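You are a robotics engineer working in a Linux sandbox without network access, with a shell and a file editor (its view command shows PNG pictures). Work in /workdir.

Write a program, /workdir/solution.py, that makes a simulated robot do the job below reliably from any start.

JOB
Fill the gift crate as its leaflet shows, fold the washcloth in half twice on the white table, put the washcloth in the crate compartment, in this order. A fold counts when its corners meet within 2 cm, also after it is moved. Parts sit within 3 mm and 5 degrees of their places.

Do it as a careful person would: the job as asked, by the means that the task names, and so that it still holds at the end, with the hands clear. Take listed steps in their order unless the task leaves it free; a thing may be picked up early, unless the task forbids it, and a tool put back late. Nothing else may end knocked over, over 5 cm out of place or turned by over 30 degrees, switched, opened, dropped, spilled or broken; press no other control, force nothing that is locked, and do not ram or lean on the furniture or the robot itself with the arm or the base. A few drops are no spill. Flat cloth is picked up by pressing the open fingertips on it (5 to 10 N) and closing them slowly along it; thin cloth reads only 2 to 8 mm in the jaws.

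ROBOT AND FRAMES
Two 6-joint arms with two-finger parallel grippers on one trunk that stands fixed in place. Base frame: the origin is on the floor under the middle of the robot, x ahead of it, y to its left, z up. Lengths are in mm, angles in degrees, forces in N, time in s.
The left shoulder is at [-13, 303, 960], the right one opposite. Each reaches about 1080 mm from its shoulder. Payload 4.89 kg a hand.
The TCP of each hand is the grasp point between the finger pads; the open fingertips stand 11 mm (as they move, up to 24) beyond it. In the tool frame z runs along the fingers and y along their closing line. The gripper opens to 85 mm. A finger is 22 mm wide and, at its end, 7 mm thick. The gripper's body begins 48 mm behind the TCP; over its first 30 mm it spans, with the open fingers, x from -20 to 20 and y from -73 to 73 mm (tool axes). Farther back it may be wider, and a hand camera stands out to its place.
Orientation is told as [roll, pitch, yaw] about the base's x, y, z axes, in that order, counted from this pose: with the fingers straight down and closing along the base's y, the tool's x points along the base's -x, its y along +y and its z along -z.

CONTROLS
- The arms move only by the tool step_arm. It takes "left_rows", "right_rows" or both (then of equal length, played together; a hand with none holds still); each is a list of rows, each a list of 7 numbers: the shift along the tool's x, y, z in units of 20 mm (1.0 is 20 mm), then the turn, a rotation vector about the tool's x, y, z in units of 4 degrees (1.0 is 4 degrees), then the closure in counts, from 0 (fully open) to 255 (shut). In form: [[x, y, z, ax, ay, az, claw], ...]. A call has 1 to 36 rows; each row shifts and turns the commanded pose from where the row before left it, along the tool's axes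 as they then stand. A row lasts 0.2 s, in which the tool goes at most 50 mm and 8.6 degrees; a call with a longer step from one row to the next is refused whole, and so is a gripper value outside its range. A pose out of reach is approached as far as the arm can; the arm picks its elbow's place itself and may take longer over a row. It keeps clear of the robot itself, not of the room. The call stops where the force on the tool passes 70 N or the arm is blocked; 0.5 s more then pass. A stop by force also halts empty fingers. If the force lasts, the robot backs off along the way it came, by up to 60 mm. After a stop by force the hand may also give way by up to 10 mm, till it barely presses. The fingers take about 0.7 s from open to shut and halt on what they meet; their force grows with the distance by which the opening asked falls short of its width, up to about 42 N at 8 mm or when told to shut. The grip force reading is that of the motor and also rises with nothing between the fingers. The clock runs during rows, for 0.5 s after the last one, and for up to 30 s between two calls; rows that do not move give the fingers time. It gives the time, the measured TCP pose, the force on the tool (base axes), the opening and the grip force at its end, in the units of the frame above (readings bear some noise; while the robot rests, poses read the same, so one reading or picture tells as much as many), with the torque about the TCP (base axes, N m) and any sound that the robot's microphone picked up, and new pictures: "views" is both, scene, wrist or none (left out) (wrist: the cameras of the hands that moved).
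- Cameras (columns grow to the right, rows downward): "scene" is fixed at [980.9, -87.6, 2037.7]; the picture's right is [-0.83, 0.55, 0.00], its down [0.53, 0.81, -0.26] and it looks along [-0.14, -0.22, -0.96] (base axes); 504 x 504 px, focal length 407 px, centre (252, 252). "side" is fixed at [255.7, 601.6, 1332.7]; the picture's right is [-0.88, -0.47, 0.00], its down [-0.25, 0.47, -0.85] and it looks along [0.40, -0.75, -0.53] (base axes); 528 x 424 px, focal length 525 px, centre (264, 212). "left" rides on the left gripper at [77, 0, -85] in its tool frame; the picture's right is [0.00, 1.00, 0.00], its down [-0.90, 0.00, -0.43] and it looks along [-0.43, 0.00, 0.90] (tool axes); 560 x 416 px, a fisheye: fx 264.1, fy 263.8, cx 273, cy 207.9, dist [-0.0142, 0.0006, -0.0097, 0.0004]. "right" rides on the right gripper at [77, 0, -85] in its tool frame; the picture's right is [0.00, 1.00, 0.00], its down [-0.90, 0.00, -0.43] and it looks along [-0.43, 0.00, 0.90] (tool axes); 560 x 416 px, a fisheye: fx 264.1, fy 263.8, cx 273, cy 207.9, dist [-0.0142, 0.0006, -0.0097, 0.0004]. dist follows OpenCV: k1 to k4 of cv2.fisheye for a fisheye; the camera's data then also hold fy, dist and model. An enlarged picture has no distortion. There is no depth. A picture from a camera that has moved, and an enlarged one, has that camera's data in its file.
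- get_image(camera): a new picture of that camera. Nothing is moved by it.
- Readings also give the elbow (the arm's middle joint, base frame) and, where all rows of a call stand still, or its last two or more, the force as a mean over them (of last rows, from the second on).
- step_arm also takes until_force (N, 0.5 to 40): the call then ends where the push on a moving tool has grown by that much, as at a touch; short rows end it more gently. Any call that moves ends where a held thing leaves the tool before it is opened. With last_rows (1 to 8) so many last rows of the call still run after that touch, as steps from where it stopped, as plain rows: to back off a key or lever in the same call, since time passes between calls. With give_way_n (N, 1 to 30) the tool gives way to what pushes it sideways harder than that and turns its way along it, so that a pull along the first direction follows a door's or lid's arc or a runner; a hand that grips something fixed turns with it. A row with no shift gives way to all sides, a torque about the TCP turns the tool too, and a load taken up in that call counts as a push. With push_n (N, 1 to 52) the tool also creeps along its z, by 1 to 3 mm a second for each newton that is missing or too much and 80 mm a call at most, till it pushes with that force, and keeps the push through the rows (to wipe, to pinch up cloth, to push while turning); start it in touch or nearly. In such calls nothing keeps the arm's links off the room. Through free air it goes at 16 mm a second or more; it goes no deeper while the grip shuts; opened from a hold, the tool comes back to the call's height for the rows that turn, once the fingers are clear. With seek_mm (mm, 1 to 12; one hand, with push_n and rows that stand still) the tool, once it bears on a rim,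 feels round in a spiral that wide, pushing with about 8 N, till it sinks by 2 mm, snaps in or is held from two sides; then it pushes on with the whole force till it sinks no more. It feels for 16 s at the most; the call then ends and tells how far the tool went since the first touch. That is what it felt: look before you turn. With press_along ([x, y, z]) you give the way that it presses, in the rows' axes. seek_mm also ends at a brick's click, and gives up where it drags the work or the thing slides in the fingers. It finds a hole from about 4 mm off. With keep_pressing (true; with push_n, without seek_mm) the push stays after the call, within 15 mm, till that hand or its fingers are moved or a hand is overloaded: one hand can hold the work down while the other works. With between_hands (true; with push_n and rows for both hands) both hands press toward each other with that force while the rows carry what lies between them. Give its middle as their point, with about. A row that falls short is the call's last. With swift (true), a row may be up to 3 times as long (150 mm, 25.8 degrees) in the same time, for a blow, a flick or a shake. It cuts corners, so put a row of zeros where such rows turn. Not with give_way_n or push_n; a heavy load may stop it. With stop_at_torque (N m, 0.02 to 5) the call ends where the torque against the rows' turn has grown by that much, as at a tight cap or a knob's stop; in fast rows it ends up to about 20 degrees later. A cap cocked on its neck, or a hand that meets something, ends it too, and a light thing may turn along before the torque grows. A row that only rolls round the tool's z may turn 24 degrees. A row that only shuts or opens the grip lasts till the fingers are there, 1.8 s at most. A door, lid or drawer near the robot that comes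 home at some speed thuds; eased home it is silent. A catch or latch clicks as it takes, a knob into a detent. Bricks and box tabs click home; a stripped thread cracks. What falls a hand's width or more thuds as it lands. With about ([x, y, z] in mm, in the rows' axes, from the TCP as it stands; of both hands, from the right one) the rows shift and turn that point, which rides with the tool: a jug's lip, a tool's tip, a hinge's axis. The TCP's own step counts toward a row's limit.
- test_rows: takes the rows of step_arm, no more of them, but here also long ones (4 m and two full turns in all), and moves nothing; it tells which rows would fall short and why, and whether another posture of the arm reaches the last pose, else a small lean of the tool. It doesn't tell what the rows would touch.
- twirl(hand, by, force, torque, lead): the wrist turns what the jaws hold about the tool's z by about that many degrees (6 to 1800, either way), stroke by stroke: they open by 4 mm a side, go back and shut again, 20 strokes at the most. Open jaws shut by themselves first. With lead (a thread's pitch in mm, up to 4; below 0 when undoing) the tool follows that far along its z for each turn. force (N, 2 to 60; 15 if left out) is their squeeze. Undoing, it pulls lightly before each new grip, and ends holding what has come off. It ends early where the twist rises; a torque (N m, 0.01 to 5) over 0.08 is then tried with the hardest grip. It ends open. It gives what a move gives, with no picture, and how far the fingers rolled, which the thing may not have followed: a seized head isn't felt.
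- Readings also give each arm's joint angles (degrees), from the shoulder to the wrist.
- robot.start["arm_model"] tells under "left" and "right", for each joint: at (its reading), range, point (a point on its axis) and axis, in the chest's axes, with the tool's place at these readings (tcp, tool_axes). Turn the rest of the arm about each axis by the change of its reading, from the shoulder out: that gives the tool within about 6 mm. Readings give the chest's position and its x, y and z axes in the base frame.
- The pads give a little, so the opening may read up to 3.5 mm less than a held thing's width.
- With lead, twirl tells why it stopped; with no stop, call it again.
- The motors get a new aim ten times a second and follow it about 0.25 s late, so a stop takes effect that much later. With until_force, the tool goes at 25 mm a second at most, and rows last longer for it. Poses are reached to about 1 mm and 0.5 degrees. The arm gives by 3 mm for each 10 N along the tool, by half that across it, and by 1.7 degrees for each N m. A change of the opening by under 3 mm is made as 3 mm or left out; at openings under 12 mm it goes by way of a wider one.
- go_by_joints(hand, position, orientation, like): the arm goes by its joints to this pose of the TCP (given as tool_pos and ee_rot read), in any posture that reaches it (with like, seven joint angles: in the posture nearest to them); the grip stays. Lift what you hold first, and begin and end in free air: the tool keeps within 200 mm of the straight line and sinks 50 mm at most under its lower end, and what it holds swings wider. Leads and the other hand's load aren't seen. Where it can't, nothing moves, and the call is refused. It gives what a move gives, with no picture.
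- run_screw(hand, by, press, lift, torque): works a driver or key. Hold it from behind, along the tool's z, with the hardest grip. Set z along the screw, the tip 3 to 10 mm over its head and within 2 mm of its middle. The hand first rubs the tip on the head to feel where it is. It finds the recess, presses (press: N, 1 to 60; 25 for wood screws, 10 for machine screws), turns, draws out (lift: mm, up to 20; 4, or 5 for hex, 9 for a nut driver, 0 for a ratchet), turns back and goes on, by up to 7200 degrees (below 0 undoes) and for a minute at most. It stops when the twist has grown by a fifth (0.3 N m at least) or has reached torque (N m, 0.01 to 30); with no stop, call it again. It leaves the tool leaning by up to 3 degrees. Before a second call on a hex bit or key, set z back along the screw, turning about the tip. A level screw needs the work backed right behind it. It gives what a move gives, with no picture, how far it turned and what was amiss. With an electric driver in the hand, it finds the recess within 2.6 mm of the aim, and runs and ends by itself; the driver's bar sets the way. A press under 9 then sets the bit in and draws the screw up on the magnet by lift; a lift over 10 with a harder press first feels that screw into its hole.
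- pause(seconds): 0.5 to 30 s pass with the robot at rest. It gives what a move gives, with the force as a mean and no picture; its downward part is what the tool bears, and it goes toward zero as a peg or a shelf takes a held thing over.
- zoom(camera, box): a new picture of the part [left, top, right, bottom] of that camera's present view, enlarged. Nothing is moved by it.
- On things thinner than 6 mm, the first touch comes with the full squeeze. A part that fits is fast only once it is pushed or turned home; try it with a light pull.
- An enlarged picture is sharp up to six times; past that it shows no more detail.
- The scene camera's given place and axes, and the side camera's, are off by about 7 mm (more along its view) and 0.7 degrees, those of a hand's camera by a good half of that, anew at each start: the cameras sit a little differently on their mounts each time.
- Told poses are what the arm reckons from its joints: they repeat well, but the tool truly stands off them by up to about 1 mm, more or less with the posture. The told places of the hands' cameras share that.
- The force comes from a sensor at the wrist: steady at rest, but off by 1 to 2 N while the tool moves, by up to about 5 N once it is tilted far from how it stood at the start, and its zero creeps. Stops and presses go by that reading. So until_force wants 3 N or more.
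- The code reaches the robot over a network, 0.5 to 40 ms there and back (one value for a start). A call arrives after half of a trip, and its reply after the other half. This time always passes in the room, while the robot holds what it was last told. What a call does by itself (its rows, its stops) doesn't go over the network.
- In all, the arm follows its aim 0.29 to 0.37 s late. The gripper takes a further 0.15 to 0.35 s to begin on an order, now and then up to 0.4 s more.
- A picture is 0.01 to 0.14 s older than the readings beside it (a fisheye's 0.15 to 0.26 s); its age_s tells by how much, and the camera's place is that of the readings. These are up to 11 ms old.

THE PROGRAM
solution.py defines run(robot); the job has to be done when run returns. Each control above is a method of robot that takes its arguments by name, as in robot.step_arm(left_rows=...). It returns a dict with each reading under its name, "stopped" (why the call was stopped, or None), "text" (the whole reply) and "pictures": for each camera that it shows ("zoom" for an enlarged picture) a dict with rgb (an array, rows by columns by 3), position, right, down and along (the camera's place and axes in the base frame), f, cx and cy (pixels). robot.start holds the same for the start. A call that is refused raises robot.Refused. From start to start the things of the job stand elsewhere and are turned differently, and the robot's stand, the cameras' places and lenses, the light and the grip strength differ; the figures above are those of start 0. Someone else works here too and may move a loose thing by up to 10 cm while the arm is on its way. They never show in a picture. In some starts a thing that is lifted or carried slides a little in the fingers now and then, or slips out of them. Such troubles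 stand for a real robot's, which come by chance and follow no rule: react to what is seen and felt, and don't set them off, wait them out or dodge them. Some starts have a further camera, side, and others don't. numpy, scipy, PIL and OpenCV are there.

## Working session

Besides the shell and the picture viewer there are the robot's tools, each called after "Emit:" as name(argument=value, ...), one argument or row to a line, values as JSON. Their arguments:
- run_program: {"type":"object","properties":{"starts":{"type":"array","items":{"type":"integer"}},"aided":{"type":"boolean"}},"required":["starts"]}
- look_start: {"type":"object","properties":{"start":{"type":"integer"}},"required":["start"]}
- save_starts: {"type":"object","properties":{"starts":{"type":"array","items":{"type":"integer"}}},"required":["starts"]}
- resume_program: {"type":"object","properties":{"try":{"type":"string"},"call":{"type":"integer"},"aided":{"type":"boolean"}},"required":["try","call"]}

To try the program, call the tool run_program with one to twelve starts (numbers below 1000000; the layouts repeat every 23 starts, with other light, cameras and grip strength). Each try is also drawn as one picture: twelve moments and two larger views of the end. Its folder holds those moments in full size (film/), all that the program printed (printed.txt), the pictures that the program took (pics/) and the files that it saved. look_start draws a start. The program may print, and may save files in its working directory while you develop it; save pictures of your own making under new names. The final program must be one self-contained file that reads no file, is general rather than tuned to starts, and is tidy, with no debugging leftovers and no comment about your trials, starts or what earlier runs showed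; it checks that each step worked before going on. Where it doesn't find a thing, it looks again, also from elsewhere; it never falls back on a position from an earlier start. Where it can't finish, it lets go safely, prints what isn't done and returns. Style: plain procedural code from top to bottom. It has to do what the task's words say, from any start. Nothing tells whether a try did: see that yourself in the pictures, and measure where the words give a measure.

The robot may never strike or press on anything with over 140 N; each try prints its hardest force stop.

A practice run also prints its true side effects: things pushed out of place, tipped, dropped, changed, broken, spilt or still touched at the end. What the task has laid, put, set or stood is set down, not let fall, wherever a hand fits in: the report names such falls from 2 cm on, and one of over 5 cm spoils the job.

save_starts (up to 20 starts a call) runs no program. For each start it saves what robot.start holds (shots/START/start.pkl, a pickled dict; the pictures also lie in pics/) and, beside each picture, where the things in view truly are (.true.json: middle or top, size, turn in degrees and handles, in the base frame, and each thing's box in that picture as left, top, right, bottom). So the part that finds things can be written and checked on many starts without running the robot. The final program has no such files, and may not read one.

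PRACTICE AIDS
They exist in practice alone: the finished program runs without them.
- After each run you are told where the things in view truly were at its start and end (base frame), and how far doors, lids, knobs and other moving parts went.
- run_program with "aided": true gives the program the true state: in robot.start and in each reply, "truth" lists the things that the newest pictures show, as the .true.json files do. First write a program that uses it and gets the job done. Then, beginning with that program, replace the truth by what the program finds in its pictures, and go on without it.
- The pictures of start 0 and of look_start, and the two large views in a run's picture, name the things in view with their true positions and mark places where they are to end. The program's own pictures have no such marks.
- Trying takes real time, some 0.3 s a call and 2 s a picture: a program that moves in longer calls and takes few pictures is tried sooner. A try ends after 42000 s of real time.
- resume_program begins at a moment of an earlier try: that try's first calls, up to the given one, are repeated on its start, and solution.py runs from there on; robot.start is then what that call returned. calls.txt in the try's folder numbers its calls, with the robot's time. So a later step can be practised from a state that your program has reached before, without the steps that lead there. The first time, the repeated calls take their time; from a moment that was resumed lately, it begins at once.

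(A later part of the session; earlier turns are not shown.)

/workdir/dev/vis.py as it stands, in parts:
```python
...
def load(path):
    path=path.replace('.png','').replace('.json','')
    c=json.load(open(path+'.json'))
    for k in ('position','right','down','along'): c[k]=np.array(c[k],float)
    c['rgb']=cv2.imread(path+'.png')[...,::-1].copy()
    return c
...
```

Emit:
run_program(
  starts=[12,13,14,15,16,17,18,19,20,21,22],
)

```text
start 12: the program ran to its end; ended at 456 s after 243 calls; force stops 0; side effects: none; picture: runs/021_start12/film.png
truly, at the start (base frame, mm): bamboo soap dish middle [703.0, -113.0, 750.0], turned -36.0 degrees; honey soap middle [714.0, -269.0, 752.0], turned 121.0 degrees; bath salts jar middle [709.0, -362.0, 768.0], turned 119.0 degrees; pink bath tablet middle [832.0, -498.0, 752.0], turned -114.0 degrees; bath oil vial middle [640.0, -249.0, 772.0], turned -26.0 degrees; washcloth middle [855.0, 138.0, 757.0], its own corners [[935.0, 143.0, 751.0], [923.0, 45.0, 743.0], [730.0, 200.0, 744.0], [922.0, 252.0, 744.0]], 38% lying open; white table top [980.0, -72.0, 740.0], turned -90.0 degrees; crate compartment top [875.0, -188.0, 746.0], turned -90.0 degrees; gift crate middle [875.0, -267.0, 757.0], turned -90.0 degrees
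truly, at the end (base frame, mm): bamboo soap dish middle [833.0, -342.0, 762.0], turned -90.0 degrees; honey soap middle [833.0, -341.0, 778.0], turned 90.0 degrees; bath salts jar middle [918.0, -328.0, 780.0], turned 118.0 degrees; pink bath tablet middle [919.0, -400.0, 764.0], turned -95.0 degrees; bath oil vial middle [833.0, -415.0, 784.0], turned -115.0 degrees; washcloth middle [874.0, -197.0, 758.0], its own corners [[808.0, -253.0, 771.0], [807.0, -258.0, 749.0], [808.0, -264.0, 755.0], [810.0, -265.0, 764.0]], 26% lying open; white table top [980.0, -72.0, 740.0], turned -90.0 degrees; crate compartment top [874.0, -189.0, 746.0], turned -90.0 degrees; gift crate middle [873.0, -269.0, 757.0], turned -90.0 degrees; gift set leaflet middle [1153.0, -84.0, 873.0], turned -84.0 degrees; batch card middle [790.0, 590.0, 890.0], turned -87.0 degrees
The crate is filled, and the washcloth lies folded in its compartment.

start 13: the program ran to its end; ended at 659 s after 337 calls; force stops 0; side effects: none; picture: runs/021_start13/film.png
truly, at the start (base frame, mm): bamboo soap dish middle [725.0, -34.0, 750.0], turned 109.0 degrees; honey soap middle [708.0, -266.0, 752.0], turned -77.0 degrees; bath salts jar middle [649.0, -387.0, 768.0], turned -35.0 degrees; pink bath tablet middle [716.0, -487.0, 752.0], turned -105.0 degrees; bath oil vial middle [824.0, -554.0, 772.0], turned -76.0 degrees; washcloth middle [767.0, 96.0, 756.0], its own corners [[848.0, 123.0, 743.0], [857.0, 11.0, 743.0], [629.0, 122.0, 745.0], [817.0, 216.0, 744.0]], 41% lying open; white table top [980.0, -122.0, 740.0], turned -90.0 degrees; crate compartment top [875.0, -238.0, 746.0], turned -90.0 degrees; gift crate middle [875.0, -317.0, 757.0], turned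 -90.0 degrees
truly, at the end (base frame, mm): bamboo soap dish middle [840.0, -393.0, 762.0], turned 90.0 degrees; honey soap middle [839.0, -393.0, 778.0], turned -89.0 degrees; bath salts jar middle [925.0, -379.0, 780.0], turned -28.0 degrees; pink bath tablet middle [926.0, -451.0, 764.0], turned -148.0 degrees; bath oil vial middle [839.0, -466.0, 784.0], turned -102.0 degrees; washcloth middle [881.0, -245.0, 759.0], its own corners [[817.0, -307.0, 773.0], [815.0, -306.0, 749.0], [815.0, -309.0, 755.0], [819.0, -312.0, 766.0]], 26% lying open; white table top [980.0, -122.0, 740.0], turned -90.0 degrees; crate compartment top [878.0, -239.0, 746.0], turned -90.0 degrees; gift crate middle [879.0, -319.0, 757.0], turned -90.0 degrees; gift set leaflet middle [1154.0, -165.0, 873.0], turned -91.0 degrees; batch card middle [790.0, 540.0, 890.0], turned -87.0 degrees
The crate is filled, and the washcloth lies folded in its compartment.

start 14: the program ran to its end; ended at 623 s after 321 calls; force stops 0; side effects: none; picture: runs/021_start14/film.png
truly, at the start (base frame, mm): bamboo soap dish middle [815.0, -105.0, 750.0], turned -73.0 degrees; honey soap middle [766.0, -296.0, 752.0], turned -167.0 degrees; bath salts jar middle [718.0, -430.0, 768.0], turned 126.0 degrees; pink bath tablet middle [746.0, -614.0, 752.0], turned -102.0 degrees; bath oil vial middle [915.0, -626.0, 772.0], turned -144.0 degrees; washcloth middle [860.0, 81.0, 756.0], its own corners [[947.0, 89.0, 748.0], [937.0, -21.0, 743.0], [723.0, 126.0, 743.0], [915.0, 204.0, 744.0]], 41% lying open; white table top [1030.0, -172.0, 740.0], turned -90.0 degrees; crate compartment top [925.0, -288.0, 746.0], turned -90.0 degrees; gift crate middle [925.0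, -367.0, 757.0], turned -90.0 degrees
truly, at the end (base frame, mm): bamboo soap dish middle [892.0, -449.0, 762.0], turned -89.0 degrees; honey soap middle [893.0, -448.0, 778.0], turned 91.0 degrees; bath salts jar middle [977.0, -435.0, 780.0], turned 130.0 degrees; pink bath tablet middle [980.0, -505.0, 764.0], turned -136.0 degrees; bath oil vial middle [894.0, -523.0, 784.0], turned -165.0 degrees; washcloth middle [924.0, -303.0, 759.0], its own corners [[863.0, -367.0, 772.0], [863.0, -367.0, 749.0], [864.0, -372.0, 755.0], [863.0, -371.0, 764.0]], 26% lying open; white table top [1030.0, -172.0, 740.0], turned -90.0 degrees; crate compartment top [928.0, -295.0, 746.0], turned -89.0 degrees; gift crate middle [930.0, -375.0, 757.0], turned -89.0 degrees; gift set leaflet middle [1185.0, -312.0, 873.0], turned -79.0 degrees
The crate is filled, and the washcloth lies folded in its compartment.

start 15: the program ran to its end; ended at 4 s after 5 calls; force stops 0; side effects: none; picture: runs/021_start15/film.png
truly, at the start (base frame, mm): bamboo soap dish middle [747.0, -79.0, 750.0], turned -126.0 degrees; honey soap middle [766.0, -286.0, 752.0], turned 5.0 degrees; bath salts jar middle [719.0, -357.0, 768.0], turned -110.0 degrees; pink bath tablet middle [800.0, -592.0, 752.0], turned 164.0 degrees; bath oil vial middle [757.0, -433.0, 772.0], turned 37.0 degrees; washcloth middle [883.0, 76.0, 757.0], its own corners [[968.0, 68.0, 752.0], [943.0, -20.0, 743.0], [759.0, 139.0, 744.0], [966.0, 181.0, 744.0]], 40% lying open; white table top [1030.0, -122.0, 740.0], turned -90.0 degrees; crate compartment top [925.0, -238.0, 746.0], turned -90.0 degrees
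truly, at the end (base frame, mm): bamboo soap dish middle [747.0, -79.0, 750.0], turned -126.0 degrees; honey soap middle [766.0, -286.0, 752.0], turned 5.0 degrees; bath salts jar middle [719.0, -357.0, 768.0], turned -110.0 degrees; pink bath tablet middle [800.0, -592.0, 752.0], turned 164.0 degrees; bath oil vial middle [757.0, -433.0, 772.0], turned 37.0 degrees; washcloth middle [883.0, 76.0, 757.0], its own corners [[968.0, 68.0, 752.0], [943.0, -20.0, 743.0], [759.0, 139.0, 744.0], [966.0, 181.0, 744.0]], 40% lying open; white table top [1030.0, -122.0, 740.0], turned -90.0 degrees; crate compartment top [925.0, -238.0, 746.0], turned -90.0 degrees
Stopped: row 1 steps farther than a row can; nothing moved. Not in place: dish, soap, jar, tablet, vial, washcloth.

start 16: the program ran to its end; ended at 462 s after 246 calls; force stops 0; side effects: none; picture: runs/021_start16/film.png
truly, at the start (base frame, mm): bamboo soap dish middle [719.0, 7.0, 750.0], turned -154.0 degrees; honey soap middle [710.0, -274.0, 752.0], turned -170.0 degrees; bath salts jar middle [729.0, -434.0, 768.0], turned -162.0 degrees; pink bath tablet middle [698.0, -358.0, 752.0], turned -132.0 degrees; bath oil vial middle [684.0, -517.0, 772.0], turned -141.0 degrees; washcloth middle [778.0, 126.0, 756.0], its own corners [[860.0, 148.0, 756.0], [865.0, 32.0, 743.0], [636.0, 159.0, 744.0], [828.0, 253.0, 744.0]], 43% lying open; white table top [980.0, -72.0, 740.0], turned -90.0 degrees; crate compartment top [875.0, -188.0, 746.0], turned -90.0 degrees
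truly, at the end (base frame, mm): bamboo soap dish middle [840.0, -341.0, 762.0], turned 91.0 degrees; honey soap middle [839.0, -342.0, 778.0], turned 91.0 degrees; bath salts jar middle [924.0, -327.0, 780.0], turned -122.0 degrees; pink bath tablet middle [926.0, -399.0, 764.0], turned -157.0 degrees; bath oil vial middle [839.0, -416.0, 784.0], turned -148.0 degrees; washcloth middle [875.0, -195.0, 759.0], its own corners [[812.0, -258.0, 772.0], [812.0, -259.0, 749.0], [811.0, -262.0, 755.0], [813.0, -265.0, 766.0]], 26% lying open; white table top [980.0, -72.0, 740.0], turned -90.0 degrees; crate compartment top [877.0, -188.0, 746.0], turned -89.0 degrees; gift crate middle [878.0, -268.0, 757.0], turned -89.0 degrees; gift set leaflet middle [1146.0, -310.0, 873.0], turned -96.0 degrees; batch card middle [790.0, 590.0, 890.0], turned -87.0 degrees
The crate is filled, and the washcloth lies folded in its compartment.

start 17: the program ran to its end; ended at 558 s after 289 calls; force stops 0; side effects: none; picture: runs/021_start17/film.png
truly, at the start (base frame, mm): bamboo soap dish middle [798.0, -69.0, 750.0], turned 161.0 degrees; honey soap middle [758.0, -293.0, 752.0], turned -104.0 degrees; bath salts jar middle [749.0, -603.0, 768.0], turned -162.0 degrees; pink bath tablet middle [749.0, -448.0, 752.0], turned 108.0 degrees; bath oil vial middle [766.0, -199.0, 772.0], turned 145.0 degrees; washcloth middle [877.0, 147.0, 756.0], its own corners [[952.0, 177.0, 746.0], [967.0, 67.0, 743.0], [736.0, 171.0, 744.0], [922.0, 272.0, 744.0]], 40% lying open; white table top [1030.0, -122.0, 740.0], turned -90.0 degrees; crate compartment top [925.0, -238.0, 746.0], turned -90.0 degrees
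truly, at the end (base frame, mm): bamboo soap dish middle [886.0, -394.0, 762.0], turned 91.0 degrees; honey soap middle [886.0, -393.0, 778.0], turned 91.0 degrees; bath salts jar middle [973.0, -379.0, 780.0], turned -99.0 degrees; pink bath tablet middle [974.0, -452.0, 764.0], turned 43.0 degrees; bath oil vial middle [887.0, -468.0, 784.0], turned 55.0 degrees; washcloth middle [925.0, -246.0, 759.0], its own corners [[860.0, -307.0, 772.0], [858.0, -310.0, 749.0], [865.0, -315.0, 755.0], [863.0, -312.0, 764.0]], 26% lying open; white table top [1030.0, -122.0, 740.0], turned -90.0 degrees; crate compartment top [925.0, -241.0, 746.0], turned -90.0 degrees; gift crate middle [925.0, -320.0, 757.0], turned -90.0 degrees; gift set leaflet middle [1217.0, -319.0, 873.0], turned -92.0 degrees; batch card middle [840.0, 540.0, 890.0], turned -87.0 degrees
The crate is filled, and the washcloth lies folded in its compartment.

start 18: the program ran to its end; ended at 663 s after 348 calls; force stops 0; side effects: none; picture: runs/021_start18/film.png
truly, at the start (base frame, mm): bamboo soap dish middle [770.0, -21.0, 750.0], turned 94.0 degrees; honey soap middle [685.0, -241.0, 752.0], turned -94.0 degrees; bath salts jar middle [700.0, -339.0, 768.0], turned 54.0 degrees; pink bath tablet middle [792.0, -513.0, 752.0], turned -151.0 degrees; bath oil vial middle [701.0, -436.0, 772.0], turned 31.0 degrees; washcloth middle [853.0, 149.0, 757.0], its own corners [[945.0, 150.0, 747.0], [936.0, 73.0, 743.0], [713.0, 179.0, 743.0], [904.0, 267.0, 744.0]], 40% lying open; white table top [980.0, -72.0, 740.0], turned -90.0 degrees; crate compartment top [875.0, -188.0, 746.0], turned -90.0 degrees
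truly, at the end (base frame, mm): bamboo soap dish middle [838.0, -339.0, 762.0], turned 91.0 degrees; honey soap middle [839.0, -338.0, 778.0], turned 91.0 degrees; bath salts jar middle [923.0, -324.0, 780.0], turned 58.0 degrees; pink bath tablet middle [923.0, -396.0, 764.0], turned -137.0 degrees; bath oil vial middle [837.0, -412.0, 784.0], turned -28.0 degrees; washcloth middle [876.0, -192.0, 759.0], its own corners [[812.0, -256.0, 772.0], [812.0, -255.0, 749.0], [814.0, -260.0, 755.0], [814.0, -260.0, 765.0]], 26% lying open; white table top [980.0, -72.0, 740.0], turned -90.0 degrees; crate compartment top [877.0, -185.0, 746.0], turned -90.0 degrees; gift crate middle [877.0, -265.0, 757.0], turned -90.0 degrees; gift set leaflet middle [1108.0, -230.0, 873.0], turned -94.0 degrees; batch card middle [790.0, 590.0, 890.0], turned -87.0 degrees
The crate is filled, and the washcloth lies folded in its compartment.

start 19: the program ran to its end; ended at 11 s after 13 calls; force stops 3, the hardest at 97 N; side effects: none; picture: runs/021_start19/film.png
truly, at the start (base frame, mm): bamboo soap dish middle [548.0, 523.0, 750.0], turned -69.0 degrees; honey soap middle [631.0, 343.0, 752.0], turned 154.0 degrees; bath salts jar middle [909.0, 123.0, 768.0], turned 155.0 degrees; pink bath tablet middle [789.0, 239.0, 752.0], turned -50.0 degrees; bath oil vial middle [765.0, 163.0, 772.0], turned 3.0 degrees; washcloth middle [541.0, 700.0, 755.0], its own corners [[603.0, 754.0, 747.0], [639.0, 664.0, 743.0], [397.0, 668.0, 743.0], [512.0, 841.0, 743.0]], 43% lying open; white table top [744.0, 642.0, 740.0], turned -45.0 degrees; crate compartment top [751.0, 486.0, 746.0], turned -45.0 degrees
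truly, at the end (base frame, mm): bamboo soap dish middle [548.0, 523.0, 750.0], turned -69.0 degrees; honey soap middle [631.0, 343.0, 752.0], turned 154.0 degrees; bath salts jar middle [909.0, 123.0, 768.0], turned 155.0 degrees; pink bath tablet middle [789.0, 239.0, 752.0], turned -50.0 degrees; bath oil vial middle [765.0, 163.0, 772.0], turned 3.0 degrees; washcloth middle [541.0, 700.0, 755.0], its own corners [[603.0, 754.0, 747.0], [639.0, 664.0, 743.0], [397.0, 668.0, 743.0], [512.0, 841.0, 743.0]], 43% lying open; white table top [744.0, 642.0, 740.0], turned -45.0 degrees; crate compartment top [751.0, 486.0, 746.0], turned -45.0 degrees
Stopped: the crate is not to be seen. Not in place: dish, soap, jar, tablet, vial, washcloth.

start 20: the program ran to its end; ended at 475 s after 262 calls; force stops 0; side effects: none; picture: runs/021_start20/film.png
truly, at the start (base frame, mm): bamboo soap dish middle [770.0, -34.0, 750.0], turned 62.0 degrees; honey soap middle [752.0, -243.0, 752.0], turned -137.0 degrees; bath salts jar middle [757.0, -372.0, 768.0], turned -45.0 degrees; pink bath tablet middle [760.0, -559.0, 752.0], turned -170.0 degrees; bath oil vial middle [730.0, -466.0, 772.0], turned 9.0 degrees; washcloth middle [825.0, 60.0, 758.0], its own corners [[905.0, 85.0, 744.0], [910.0, -16.0, 743.0], [693.0, 88.0, 744.0], [871.0, 181.0, 743.0]], 39% lying open; white table top [1030.0, -122.0, 740.0], turned -90.0 degrees; crate compartment top [925.0, -238.0, 746.0], turned -90.0 degrees
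truly, at the end (base frame, mm): bamboo soap dish middle [886.0, -390.0, 762.0], turned 90.0 degrees; honey soap middle [887.0, -390.0, 778.0], turned 90.0 degrees; bath salts jar middle [971.0, -377.0, 780.0], turned -48.0 degrees; pink bath tablet middle [972.0, -448.0, 764.0], turned -63.0 degrees; bath oil vial middle [886.0, -465.0, 784.0], turned -82.0 degrees; washcloth middle [925.0, -243.0, 759.0], its own corners [[863.0, -307.0, 771.0], [862.0, -308.0, 749.0], [862.0, -313.0, 755.0], [867.0, -312.0, 764.0]], 26% lying open; white table top [1030.0, -122.0, 740.0], turned -90.0 degrees; crate compartment top [925.0, -237.0, 746.0], turned -90.0 degrees; gift crate middle [925.0, -317.0, 757.0], turned -90.0 degrees; gift set leaflet middle [1218.0, -275.0, 873.0], turned -84.0 degrees; batch card middle [840.0, 540.0, 890.0], turned -87.0 degrees
The crate is filled, and the washcloth lies folded in its compartment.

start 21: the program ran to its end; ended at 450 s after 242 calls; force stops 0; side effects: none; picture: runs/021_start21/film.png
truly, at the start (base frame, mm): bamboo soap dish middle [760.0, 19.0, 750.0], turned 36.0 degrees; honey soap middle [742.0, -475.0, 752.0], turned -5.0 degrees; bath salts jar middle [744.0, -201.0, 768.0], turned -125.0 degrees; pink bath tablet middle [743.0, -391.0, 752.0], turned -177.0 degrees; bath oil vial middle [758.0, -320.0, 772.0], turned 160.0 degrees; washcloth middle [831.0, 200.0, 756.0], its own corners [[911.0, 201.0, 743.0], [893.0, 98.0, 743.0], [707.0, 270.0, 744.0], [902.0, 311.0, 743.0]], 40% lying open; white table top [1030.0, -72.0, 740.0], turned -90.0 degrees; crate compartment top [925.0, -188.0, 746.0], turned -90.0 degrees; gift crate middle [925.0, -267.0, 757.0], turned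 -90.0 degrees
truly, at the end (base frame, mm): bamboo soap dish middle [887.0, -339.0, 762.0], turned -90.0 degrees; honey soap middle [887.0, -338.0, 778.0], turned 91.0 degrees; bath salts jar middle [971.0, -325.0, 780.0], turned -121.0 degrees; pink bath tablet middle [972.0, -397.0, 764.0], turned -174.0 degrees; bath oil vial middle [887.0, -414.0, 784.0], turned 74.0 degrees; washcloth middle [928.0, -196.0, 758.0], its own corners [[859.0, -254.0, 769.0], [860.0, -256.0, 749.0], [867.0, -262.0, 754.0], [865.0, -269.0, 763.0]], 28% lying open; white table top [1030.0, -72.0, 740.0], turned -90.0 degrees; crate compartment top [926.0, -186.0, 746.0], turned -90.0 degrees; gift crate middle [926.0, -266.0, 757.0], turned -90.0 degrees; gift set leaflet middle [1212.0, -208.0, 873.0], turned -82.0 degrees
The crate is filled, and the washcloth lies folded in its compartment.

start 22: the program ran to its end; ended at 543 s after 286 calls; force stops 0; side effects: none; picture: runs/021_start22/film.png
truly, at the start (base frame, mm): bamboo soap dish middle [712.0, -77.0, 750.0], turned 102.0 degrees; honey soap middle [700.0, -292.0, 752.0], turned 174.0 degrees; bath salts jar middle [691.0, -363.0, 768.0], turned -146.0 degrees; pink bath tablet middle [687.0, -501.0, 752.0], turned -33.0 degrees; bath oil vial middle [850.0, -491.0, 772.0], turned -140.0 degrees; washcloth middle [866.0, 163.0, 757.0], its own corners [[927.0, 173.0, 743.0], [926.0, 53.0, 743.0], [746.0, 227.0, 743.0], [937.0, 282.0, 744.0]], 39% lying open; white table top [980.0, -72.0, 740.0], turned -90.0 degrees; crate compartment top [875.0, -188.0, 746.0], turned -90.0 degrees; gift crate middle [875.0, -267.0, 757.0], turned -90.0 degrees
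truly, at the end (base frame, mm): bamboo soap dish middle [837.0, -339.0, 762.0], turned 90.0 degrees; honey soap middle [838.0, -338.0, 778.0], turned -90.0 degrees; bath salts jar middle [923.0, -325.0, 780.0], turned -140.0 degrees; pink bath tablet middle [924.0, -397.0, 764.0], turned 14.0 degrees; bath oil vial middle [838.0, -414.0, 784.0], turned -156.0 degrees; washcloth middle [879.0, -190.0, 761.0], its own corners [[823.0, -263.0, 770.0], [818.0, -258.0, 757.0], [821.0, -257.0, 752.0], [811.0, -247.0, 775.0]], 25% lying open; white table top [980.0, -72.0, 740.0], turned -90.0 degrees; crate compartment top [877.0, -186.0, 746.0], turned -90.0 degrees; gift crate middle [877.0, -265.0, 757.0], turned -90.0 degrees; gift set leaflet middle [1176.0, -222.0, 873.0], turned -79.0 degrees
The crate is filled, and the washcloth lies folded in its compartment.
```

View /workdir/runs/021_start19/film.png

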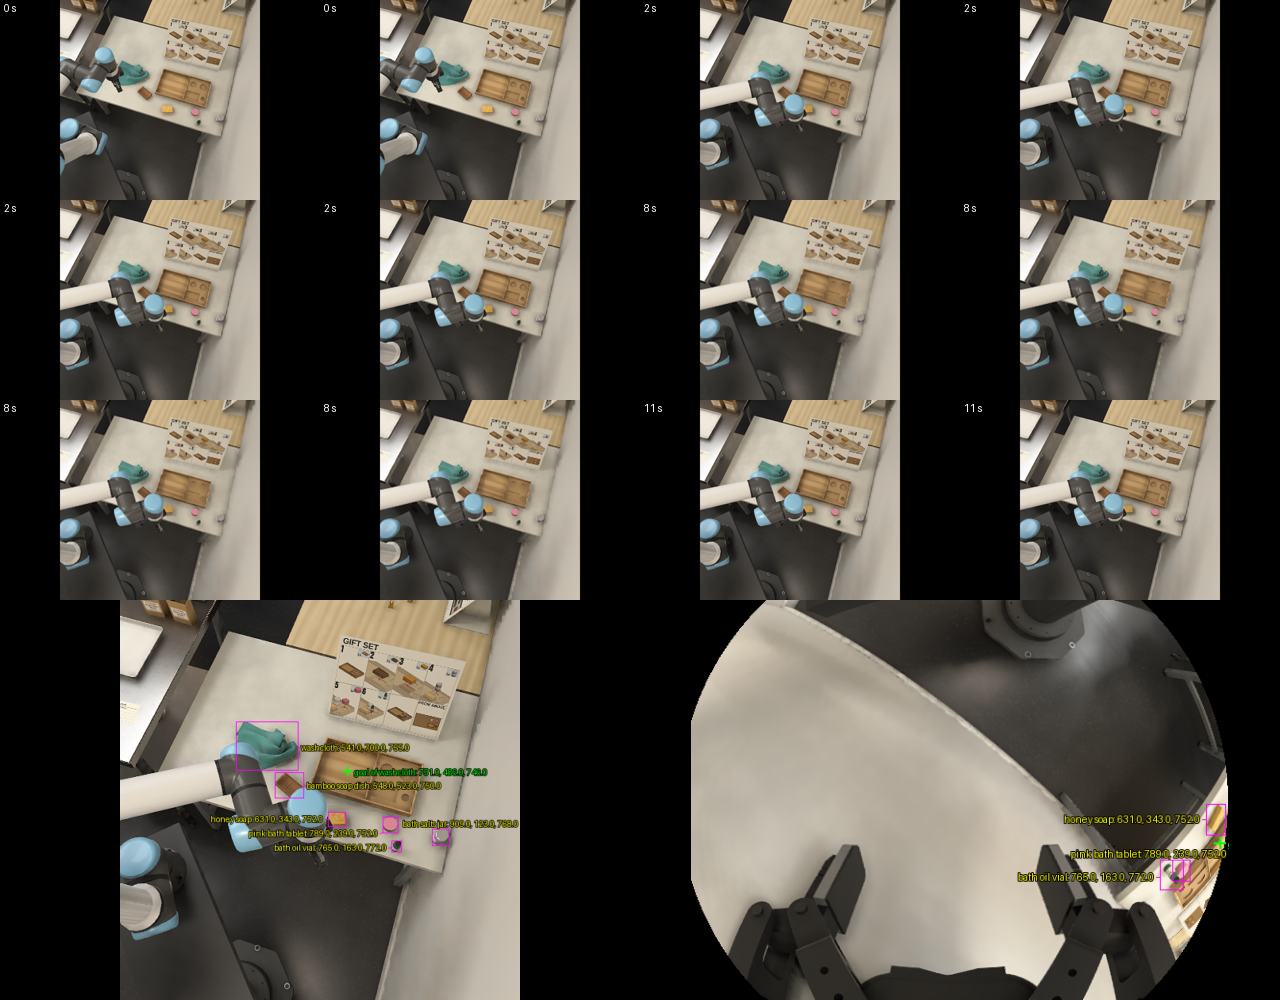

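Emit:
save_starts(
  starts=[15,19,42,65,88],
)

```text
shots/15: start.pkl, pics/000_scene.true.json, pics/000_right.true.json, pics/000_left.true.json, pics/000_side.true.json
shots/19: start.pkl, pics/000_scene.true.json, pics/000_right.true.json, pics/000_left.true.json, pics/000_side.true.json
shots/42: start.pkl, pics/000_scene.true.json, pics/000_right.true.json, pics/000_left.true.json, pics/000_side.true.json
shots/65: start.pkl, pics/000_scene.true.json, pics/000_right.true.json, pics/000_left.true.json, pics/000_side.true.json
shots/88: start.pkl, pics/000_scene.true.json, pics/000_right.true.json, pics/000_left.true.json, pics/000_side.true.json
```

```bash
cd /workdir/runs; cat 021_start15/calls.txt; cat 021_start19/calls.txt; ls 021_start19/pics 021_start15/pics; ls ../shots
```

```text
1 1.5 s step_arm
2 1.5 s get_image
3 2.6 s step_arm
4 3.5 s step_arm
1 2.0 s step_arm
2 2.0 s get_image
3 3.4 s step_arm
4 4.4 s pause
5 4.4 s get_image
6 5.8 s step_arm
7 6.8 s pause
8 6.8 s get_image
9 8.2 s step_arm
10 9.2 s pause
11 9.3 s get_image
12 10.2 s step_arm
13 11.1 s step_arm
021_start15/pics:
000_left.json
000_left.png
000_right.json
000_right.png
000_scene.json
000_scene.png
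000_side.json
000_side.png
002_scene.json
002_scene.png

021_start19/pics:
000_left.json
000_left.png
000_right.json
000_right.png
000_scene.json
000_scene.png
000_side.json
000_side.png
002_scene.json
002_scene.png
005_right.json
005_right.png
008_right.json
008_right.png
012_right.json
012_right.png
0
1
10
11
15
19
2
3
4
42
5
6
65
7
8
88
9
```

```bash
cd /workdir; python3 - <<'E'
import pickle,glob,json,numpy as np
np.set_printoptions(suppress=True,precision=1,linewidth=200)
for k in (0,1,2,3,4,5,6,7,8,9,10,11,15,19,42,65,88):
    s=pickle.load(open('shots/%d/start.pkl'%k,'rb'))
    t={x['name']:x for c in ('scene','left','right') for x in (lambda j: j if isinstance(j,list) else j.get('things',j))(json.load(open('shots/%d/pics/000_%s.true.json'%(k,c))))}
    c=t.get('crate compartment',{})
    print(k,'L',s['left_tool_pos'],s['left_ee_rot'],'R',s['right_tool_pos'],s['right_ee_rot'],'comp',c.get('top'),c.get('yaw'),'cam',np.array(s['pictures']['scene']['position']))
s=pickle.load(open('shots/19/start.pkl','rb'))
print({k:v for k,v in s.items() if k not in('pictures','text','arm_model')})
for h in ('left','right'):
    m=s['arm_model'][h]; print(h,m)
E
cat dev/off.py
```

```text
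0 L [558.3, -47.7, 1075.8] [0.0, 0.1, 0.0] R [412.5, -534.5, 1021.1] [0.0, 0.0, 0.0] comp [875.0, -388.0, 746.0] -90.0 cam [ 980.9  -87.6 2037.7]
1 L [473.1, -31.3, 1013.3] [0.0, 0.0, 0.0] R [565.8, -572.4, 1056.7] [0.0, -0.1, 0.0] comp [875.0, -388.0, 746.0] -90.0 cam [ 837.5 -462.8 2023.5]
2 L [542.5, 140.4, 1052.7] [0.0, 0.0, -0.1] R [571.9, -369.2, 1082.5] [-0.2, -0.1, 0.0] comp [875.0, -188.0, 746.0] -90.0 cam [1227.8  -30.2 2003.2]
3 L [548.3, 115.9, 983.2] [-0.1, 0.0, 0.2] R [643.6, -349.6, 1081.6] [0.0, -0.1, 0.1] comp [875.0, -188.0, 746.0] -90.0 cam [ 612.1  226.  1980.3]
4 L [555.0, 76.9, 1082.4] [0.0, 0.0, 0.0] R [530.5, -303.0, 1034.6] [-0.1, 0.1, 0.1] comp [875.0, -188.0, 746.0] -90.0 cam [1002.5 -265.3 2038.7]
5 L [628.1, 135.2, 1067.1] [-0.1, 0.1, -0.1] R [659.2, -413.9, 1009.9] [0.0, 0.0, 0.0] comp [925.0, -238.0, 746.0] -90.0 cam [1025.2 -217.7 2045.5]
6 L [540.2, 151.2, 1048.0] [0.0, 0.0, 0.0] R [612.5, -363.2, 985.3] [0.1, 0.0, 0.1] comp [875.0, -188.0, 746.0] -90.0 cam [1001.5  -62.8 2039.7]
7 L [550.4, 107.4, 986.4] [-0.1, -0.1, -0.1] R [594.3, -505.8, 987.9] [0.0, -0.1, -0.1] comp [875.0, -288.0, 746.0] -90.0 cam [ 443.  -189.3 1953.3]
8 L [561.0, 1.2, 1084.7] [0.0, 0.0, 0.1] R [637.1, -461.0, 1003.3] [0.0, -0.1, -0.1] comp [875.0, -288.0, 746.0] -90.0 cam [ 907.5  -20.4 2047.8]
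9 L [555.9, 68.7, 1027.8] [0.0, 0.0, 0.0] R [540.6, -413.1, 994.6] [0.1, 0.1, 0.0] comp [875.0, -188.0, 746.0] -90.0 cam [ 534.5 -328.  1956.2]
10 L [612.5, 97.2, 988.6] [0.0, 0.0, -0.1] R [257.1, -601.3, 1068.8] [0.1, 0.0, 0.0] comp [875.0, -288.0, 746.0] -90.0 cam [ 525.8 -349.9 2051.4]
11 L [591.4, 74.1, 1015.7] [0.0, 0.0, 0.0] R [545.8, -500.1, 1035.5] [0.0, -0.1, 0.0] comp [875.0, -288.0, 746.0] -90.0 cam [ 354.1   25.4 2279.7]
15 L [551.8, 100.7, 1089.4] [0.0, -0.1, -0.1] R [590.8, -496.2, 1072.4] [0.1, 0.1, 0.1] comp [925.0, -238.0, 746.0] -90.0 cam [ 551.3 -222.9 1993.8]
19 L [391.2, 514.8, 1068.7] [-0.1, 0.0, 0.0] R [316.9, -401.2, 1021.3] [-0.1, 0.0, 0.0] comp [751.0, 486.0, 746.0] -45.0 cam [ 358.6  -43.4 2140.8]
42 L [432.2, 578.3, 982.5] [0.0, 0.0, 0.0] R [317.7, -401.0, 1015.8] [0.0, 0.1, 0.0] comp [751.0, 486.0, 746.0] -45.0 cam [ 394.8  243.1 2203.6]
65 L [349.0, 495.3, 1078.1] [0.0, 0.0, 0.0] R [319.2, -399.7, 1059.2] [-0.1, 0.1, -0.1] comp [751.0, 486.0, 746.0] -45.0 cam [ 221.6  398.3 2199. ]
88 L [440.5, 535.3, 1034.6] [0.0, 0.0, 0.0] R [322.1, -397.3, 1015.3] [0.2, 0.0, -0.1] comp [751.0, 486.0, 746.0] -45.0 cam [ 236.8   -9.  2121.1]
{'stopped': None, 'clock': 0.0, 'left_tool_pos': [391.2, 514.8, 1068.7], 'left_ee_rot': [-0.1, 0.0, 0.0], 'left_force': [0.0, 0.0, 0.0], 'left_moment': [0.0, 0.0, 0.0], 'left_grip_width': 85.2, 'left_grip_force': 0.1, 'left_joint angles': [-38.9, -23.9, 0.0, 119.4, 95.4, 90.0, -38.9], 'left_elbow': [-69.9, 305.9, 1348.2], 'right_tool_pos': [316.9, -401.2, 1021.3], 'right_ee_rot': [-0.1, 0.0, 0.0], 'right_force': [0.0, 0.0, 0.0], 'right_moment': [0.0, 0.0, 0.0], 'right_grip_width': 85.2, 'right_grip_force': 0.1, 'right_joint angles': [-27.1, -39.6, 0.0, 133.1, 93.5, 90.1, -27.1], 'right_elbow': [-178.2, -289.7, 1287.0],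 'chest position': [-0.0, -0.1, 959.9], 'chest axes': [[1.0, 0.0, 0.0], [0.0, 1.0, 0.0], [0.0, 0.0, 1.0]]}
left {'at': [-38.89, -23.94, 0.0, 119.44, 95.43, 89.98, -38.88], 'range': [[-170.0, 170.0], [-95.0, 112.0], [0.0, 0.0], [2.0, 164.0], [-66.0, 273.0], [-170.0, 170.0], [-175.0, 175.0]], 'point': [[60.0, 420.0, 0.0], [146.6, 312.6, 0.0], [146.6, 312.6, 0.0], [-69.8, 306.3, 388.4], [233.9, 551.2, 350.9], [313.6, 452.4, 350.9], [391.4, 515.1, 250.8]], 'axis': [[0.0, 0.0, -1.0], [-0.6278, 0.7784, 0.0], [0.0, 0.0, 0.0], [-0.6278, 0.7784, 0.0], [0.6278, -0.7784, 0.0], [0.7784, 0.6278, -0.0011], [0.0006, 0.0009, 1.0]], 'slides': [False, False, False, False, False, False, False], 'tcp': [391.3, 514.9, 108.7], 'tool_axes': [[-1.0, -0.0001, 0.0006], [-0.0001, 1.0, -0.0009], [-0.0006, -0.0009, -1.0]]}
right {'at': [-27.09, -39.61, 0.0, 133.12, 93.51, 90.07, -27.09], 'range': [[-170.0, 170.0], [-95.0, 112.0], [0.0, 0.0], [2.0, 164.0], [-66.0, 273.0], [-170.0, 170.0], [-175.0, 175.0]], 'point': [[60.0, -420.0, 0.0], [122.9, -297.1, 0.0], [122.9, -297.1, 0.0], [-178.0, -290.4, 327.4], [170.3, -468.6, 303.4], [228.1, -355.5, 303.4], [317.1, -401.1, 203.4]], 'axis': [[0.0, 0.0, 1.0], [0.4554, 0.8903, 0.0], [0.0, 0.0, 0.0], [0.4554, 0.8903, 0.0], [-0.4554, -0.8903, 0.0], [-0.8903, 0.4554, -0.0001], [-0.0005, -0.0011, -1.0]], 'slides': [False, False, False, False, False, False, False], 'tcp': [317.0, -401.3, 61.4], 'tool_axes': [[-1.0, 0.0, 0.0005], [0.0, 1.0, -0.0011], [-0.0005, -0.0011, -1.0]]}
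import sys, pickle, json, glob, os
sys.path.insert(0,'/workdir/dev')
from vis import grid
_src=''.join(open('/workdir/dev/p/'+f).read() for f in sorted(os.listdir('/workdir/dev/p')) if f[1]=='_')
open('/tmp/_all.py','w').write(_src)
exec(compile(_src,'/tmp/_all.py','exec'))
np.set_printoptions(suppress=True, precision=2, linewidth=220)
def LOG(*a): pass
def truths(k):
    T={}
    for f in glob.glob(f'/workdir/shots/{k%23}/pics/*.true.json'):
        for t in json.load(open(f))['things']: T[t['name']]=t
    return T
def views9(k):
    V=pickle.load(open(f'/workdir/runs/009_start{k}/views.pkl','rb')); out={}
    for n,v in V.items():
        h='left' if n.startswith('cloth') else 'right'
        base=V[n.replace('z','')]
        now[h+'_tool_pos']=base[2][:3,3]; now[h+'_ee_rot']=Rotation.from_matrix(base[2][:3,:3]@DOWN).as_euler('xyz',degrees=True); now[h+'_grip_width']=85.3
        out[n]=view_of(v[0],h); out[n]['truth']=base[1]
    return out
def draw(view, pts, col=(255,0,0), s=2, im=None):
    im=cv2.resize(view['rgb'],None,fx=s,fy=s,interpolation=cv2.INTER_CUBIC) if im is None else im
    for u in project(view,pts): cv2.circle(im,(int((u[0]+.5)*s),int((u[1]+.5)*s)),1,col,-1)
    return im
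def TR(*a): return ''
NOISE=INHAND=TRC=CERR=CLOG=TR
_last=[None]
def recall(run, n):
    if _last[0]!=run:
        _last[0]=run; wood.clear()
        for i in (1,2): _recall(run,i)
    return _recall(run,n)
def _recall(run, n):
    raw, nw, w, m, wh = pickle.load(open(f'/workdir/runs/{run}/v/{n:03d}.pkl','rb'))
    for d,s in ((now,nw),(world,w),(mount,m),(white,wh)): d.clear(); d.update(s)
    table['front']=w['crate'][0,3]-245 if 'crate' in w else 0
    raw=dict(raw); raw['rgb']=cv2.imdecode(raw.pop('png'),1)
    v=view_of(raw,raw['name']); return v
TN={'dish':'bamboo soap dish','soap':'honey soap','jar':'bath salts jar','tablet':'pink bath tablet','vial':'bath oil vial'}
def true_pose(t,n): return placed(np.array(t['centre'])-[0,0,SIZE[n][2]//2],(0,0,t['yaw']))
def allviews(pat):
    for f in sorted(glob.glob(f'/workdir/runs/{pat}/v/*.pkl')):
        run,i=f.split('/')[3],int(f[-7:-4]); yield run,i,recall(run,i)
def cloth_true():
    return next((t for t in now.get('truth',[]) if t['name']=='washcloth'),None)
def top_view(v,c,half=170,z=744,s=1.0):
    g=np.arange(-half,half,1/s); X,Y=np.meshgrid(c[0]-g,c[1]-g,indexing='ij')
    im=sample(v['rgb'],project(v,np.stack([X,Y,X*0+z],-1))).copy()
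    return im,(lambda p:(int((c[1]-p[1]+half)*s),int((c[0]-p[0]+half)*s)))
def sheet(ims,cols,out='/tmp/c.png'):
    ims=list(ims)
    while len(ims)%cols: ims.append(ims[0]*0)
    cv2.imwrite(out,np.vstack([np.hstack(ims[i:i+cols]) for i in range(0,len(ims),cols)])[...,::-1])
def mark(im,uv,v,t=None):
    for k in corners_of(v):
        for e,col in (('left',(0,0,255)),('right',(255,255,0))): cv2.line(im,uv(k['point']),uv(k['point']+30*k[e]),col,1)
        cv2.putText(im,'%.1f'%-k['merit'],uv(k['point']-14*(k['left']+k['right'])),0,0.45,(0,0,0))
    for i,p in enumerate(t['own_corners'] if t else []): cv2.circle(im,uv(p),3,(255,0,0),1)
import re
def looks(run,pat,back=0):
    out=[];last=[]
    for l in open(f'/workdir/runs/{run}/log.txt'):
        if ' look ' in l: last.append(int(l.split()[2]))
        if re.search(pat,l): out.append(last[-1-back])
    return out
```

```bash
cd /workdir; python3 - <<'E'
from PIL import Image
ims=[Image.open('shots/%s.png'%p).convert('RGB') for p in ('19/pics/000_scene','19/pics/000_side','19/pics/000_left','19/pics/000_right','15/pics/000_scene','42/pics/000_scene')]
S=Image.new('RGB',(1560,960))
for i,im in enumerate(ims):
    im.thumbnail((520,480)); S.paste(im,(i%3*520,i//3*480))
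S.save('/tmp/s.png')
E
```

```text
(no output)
```

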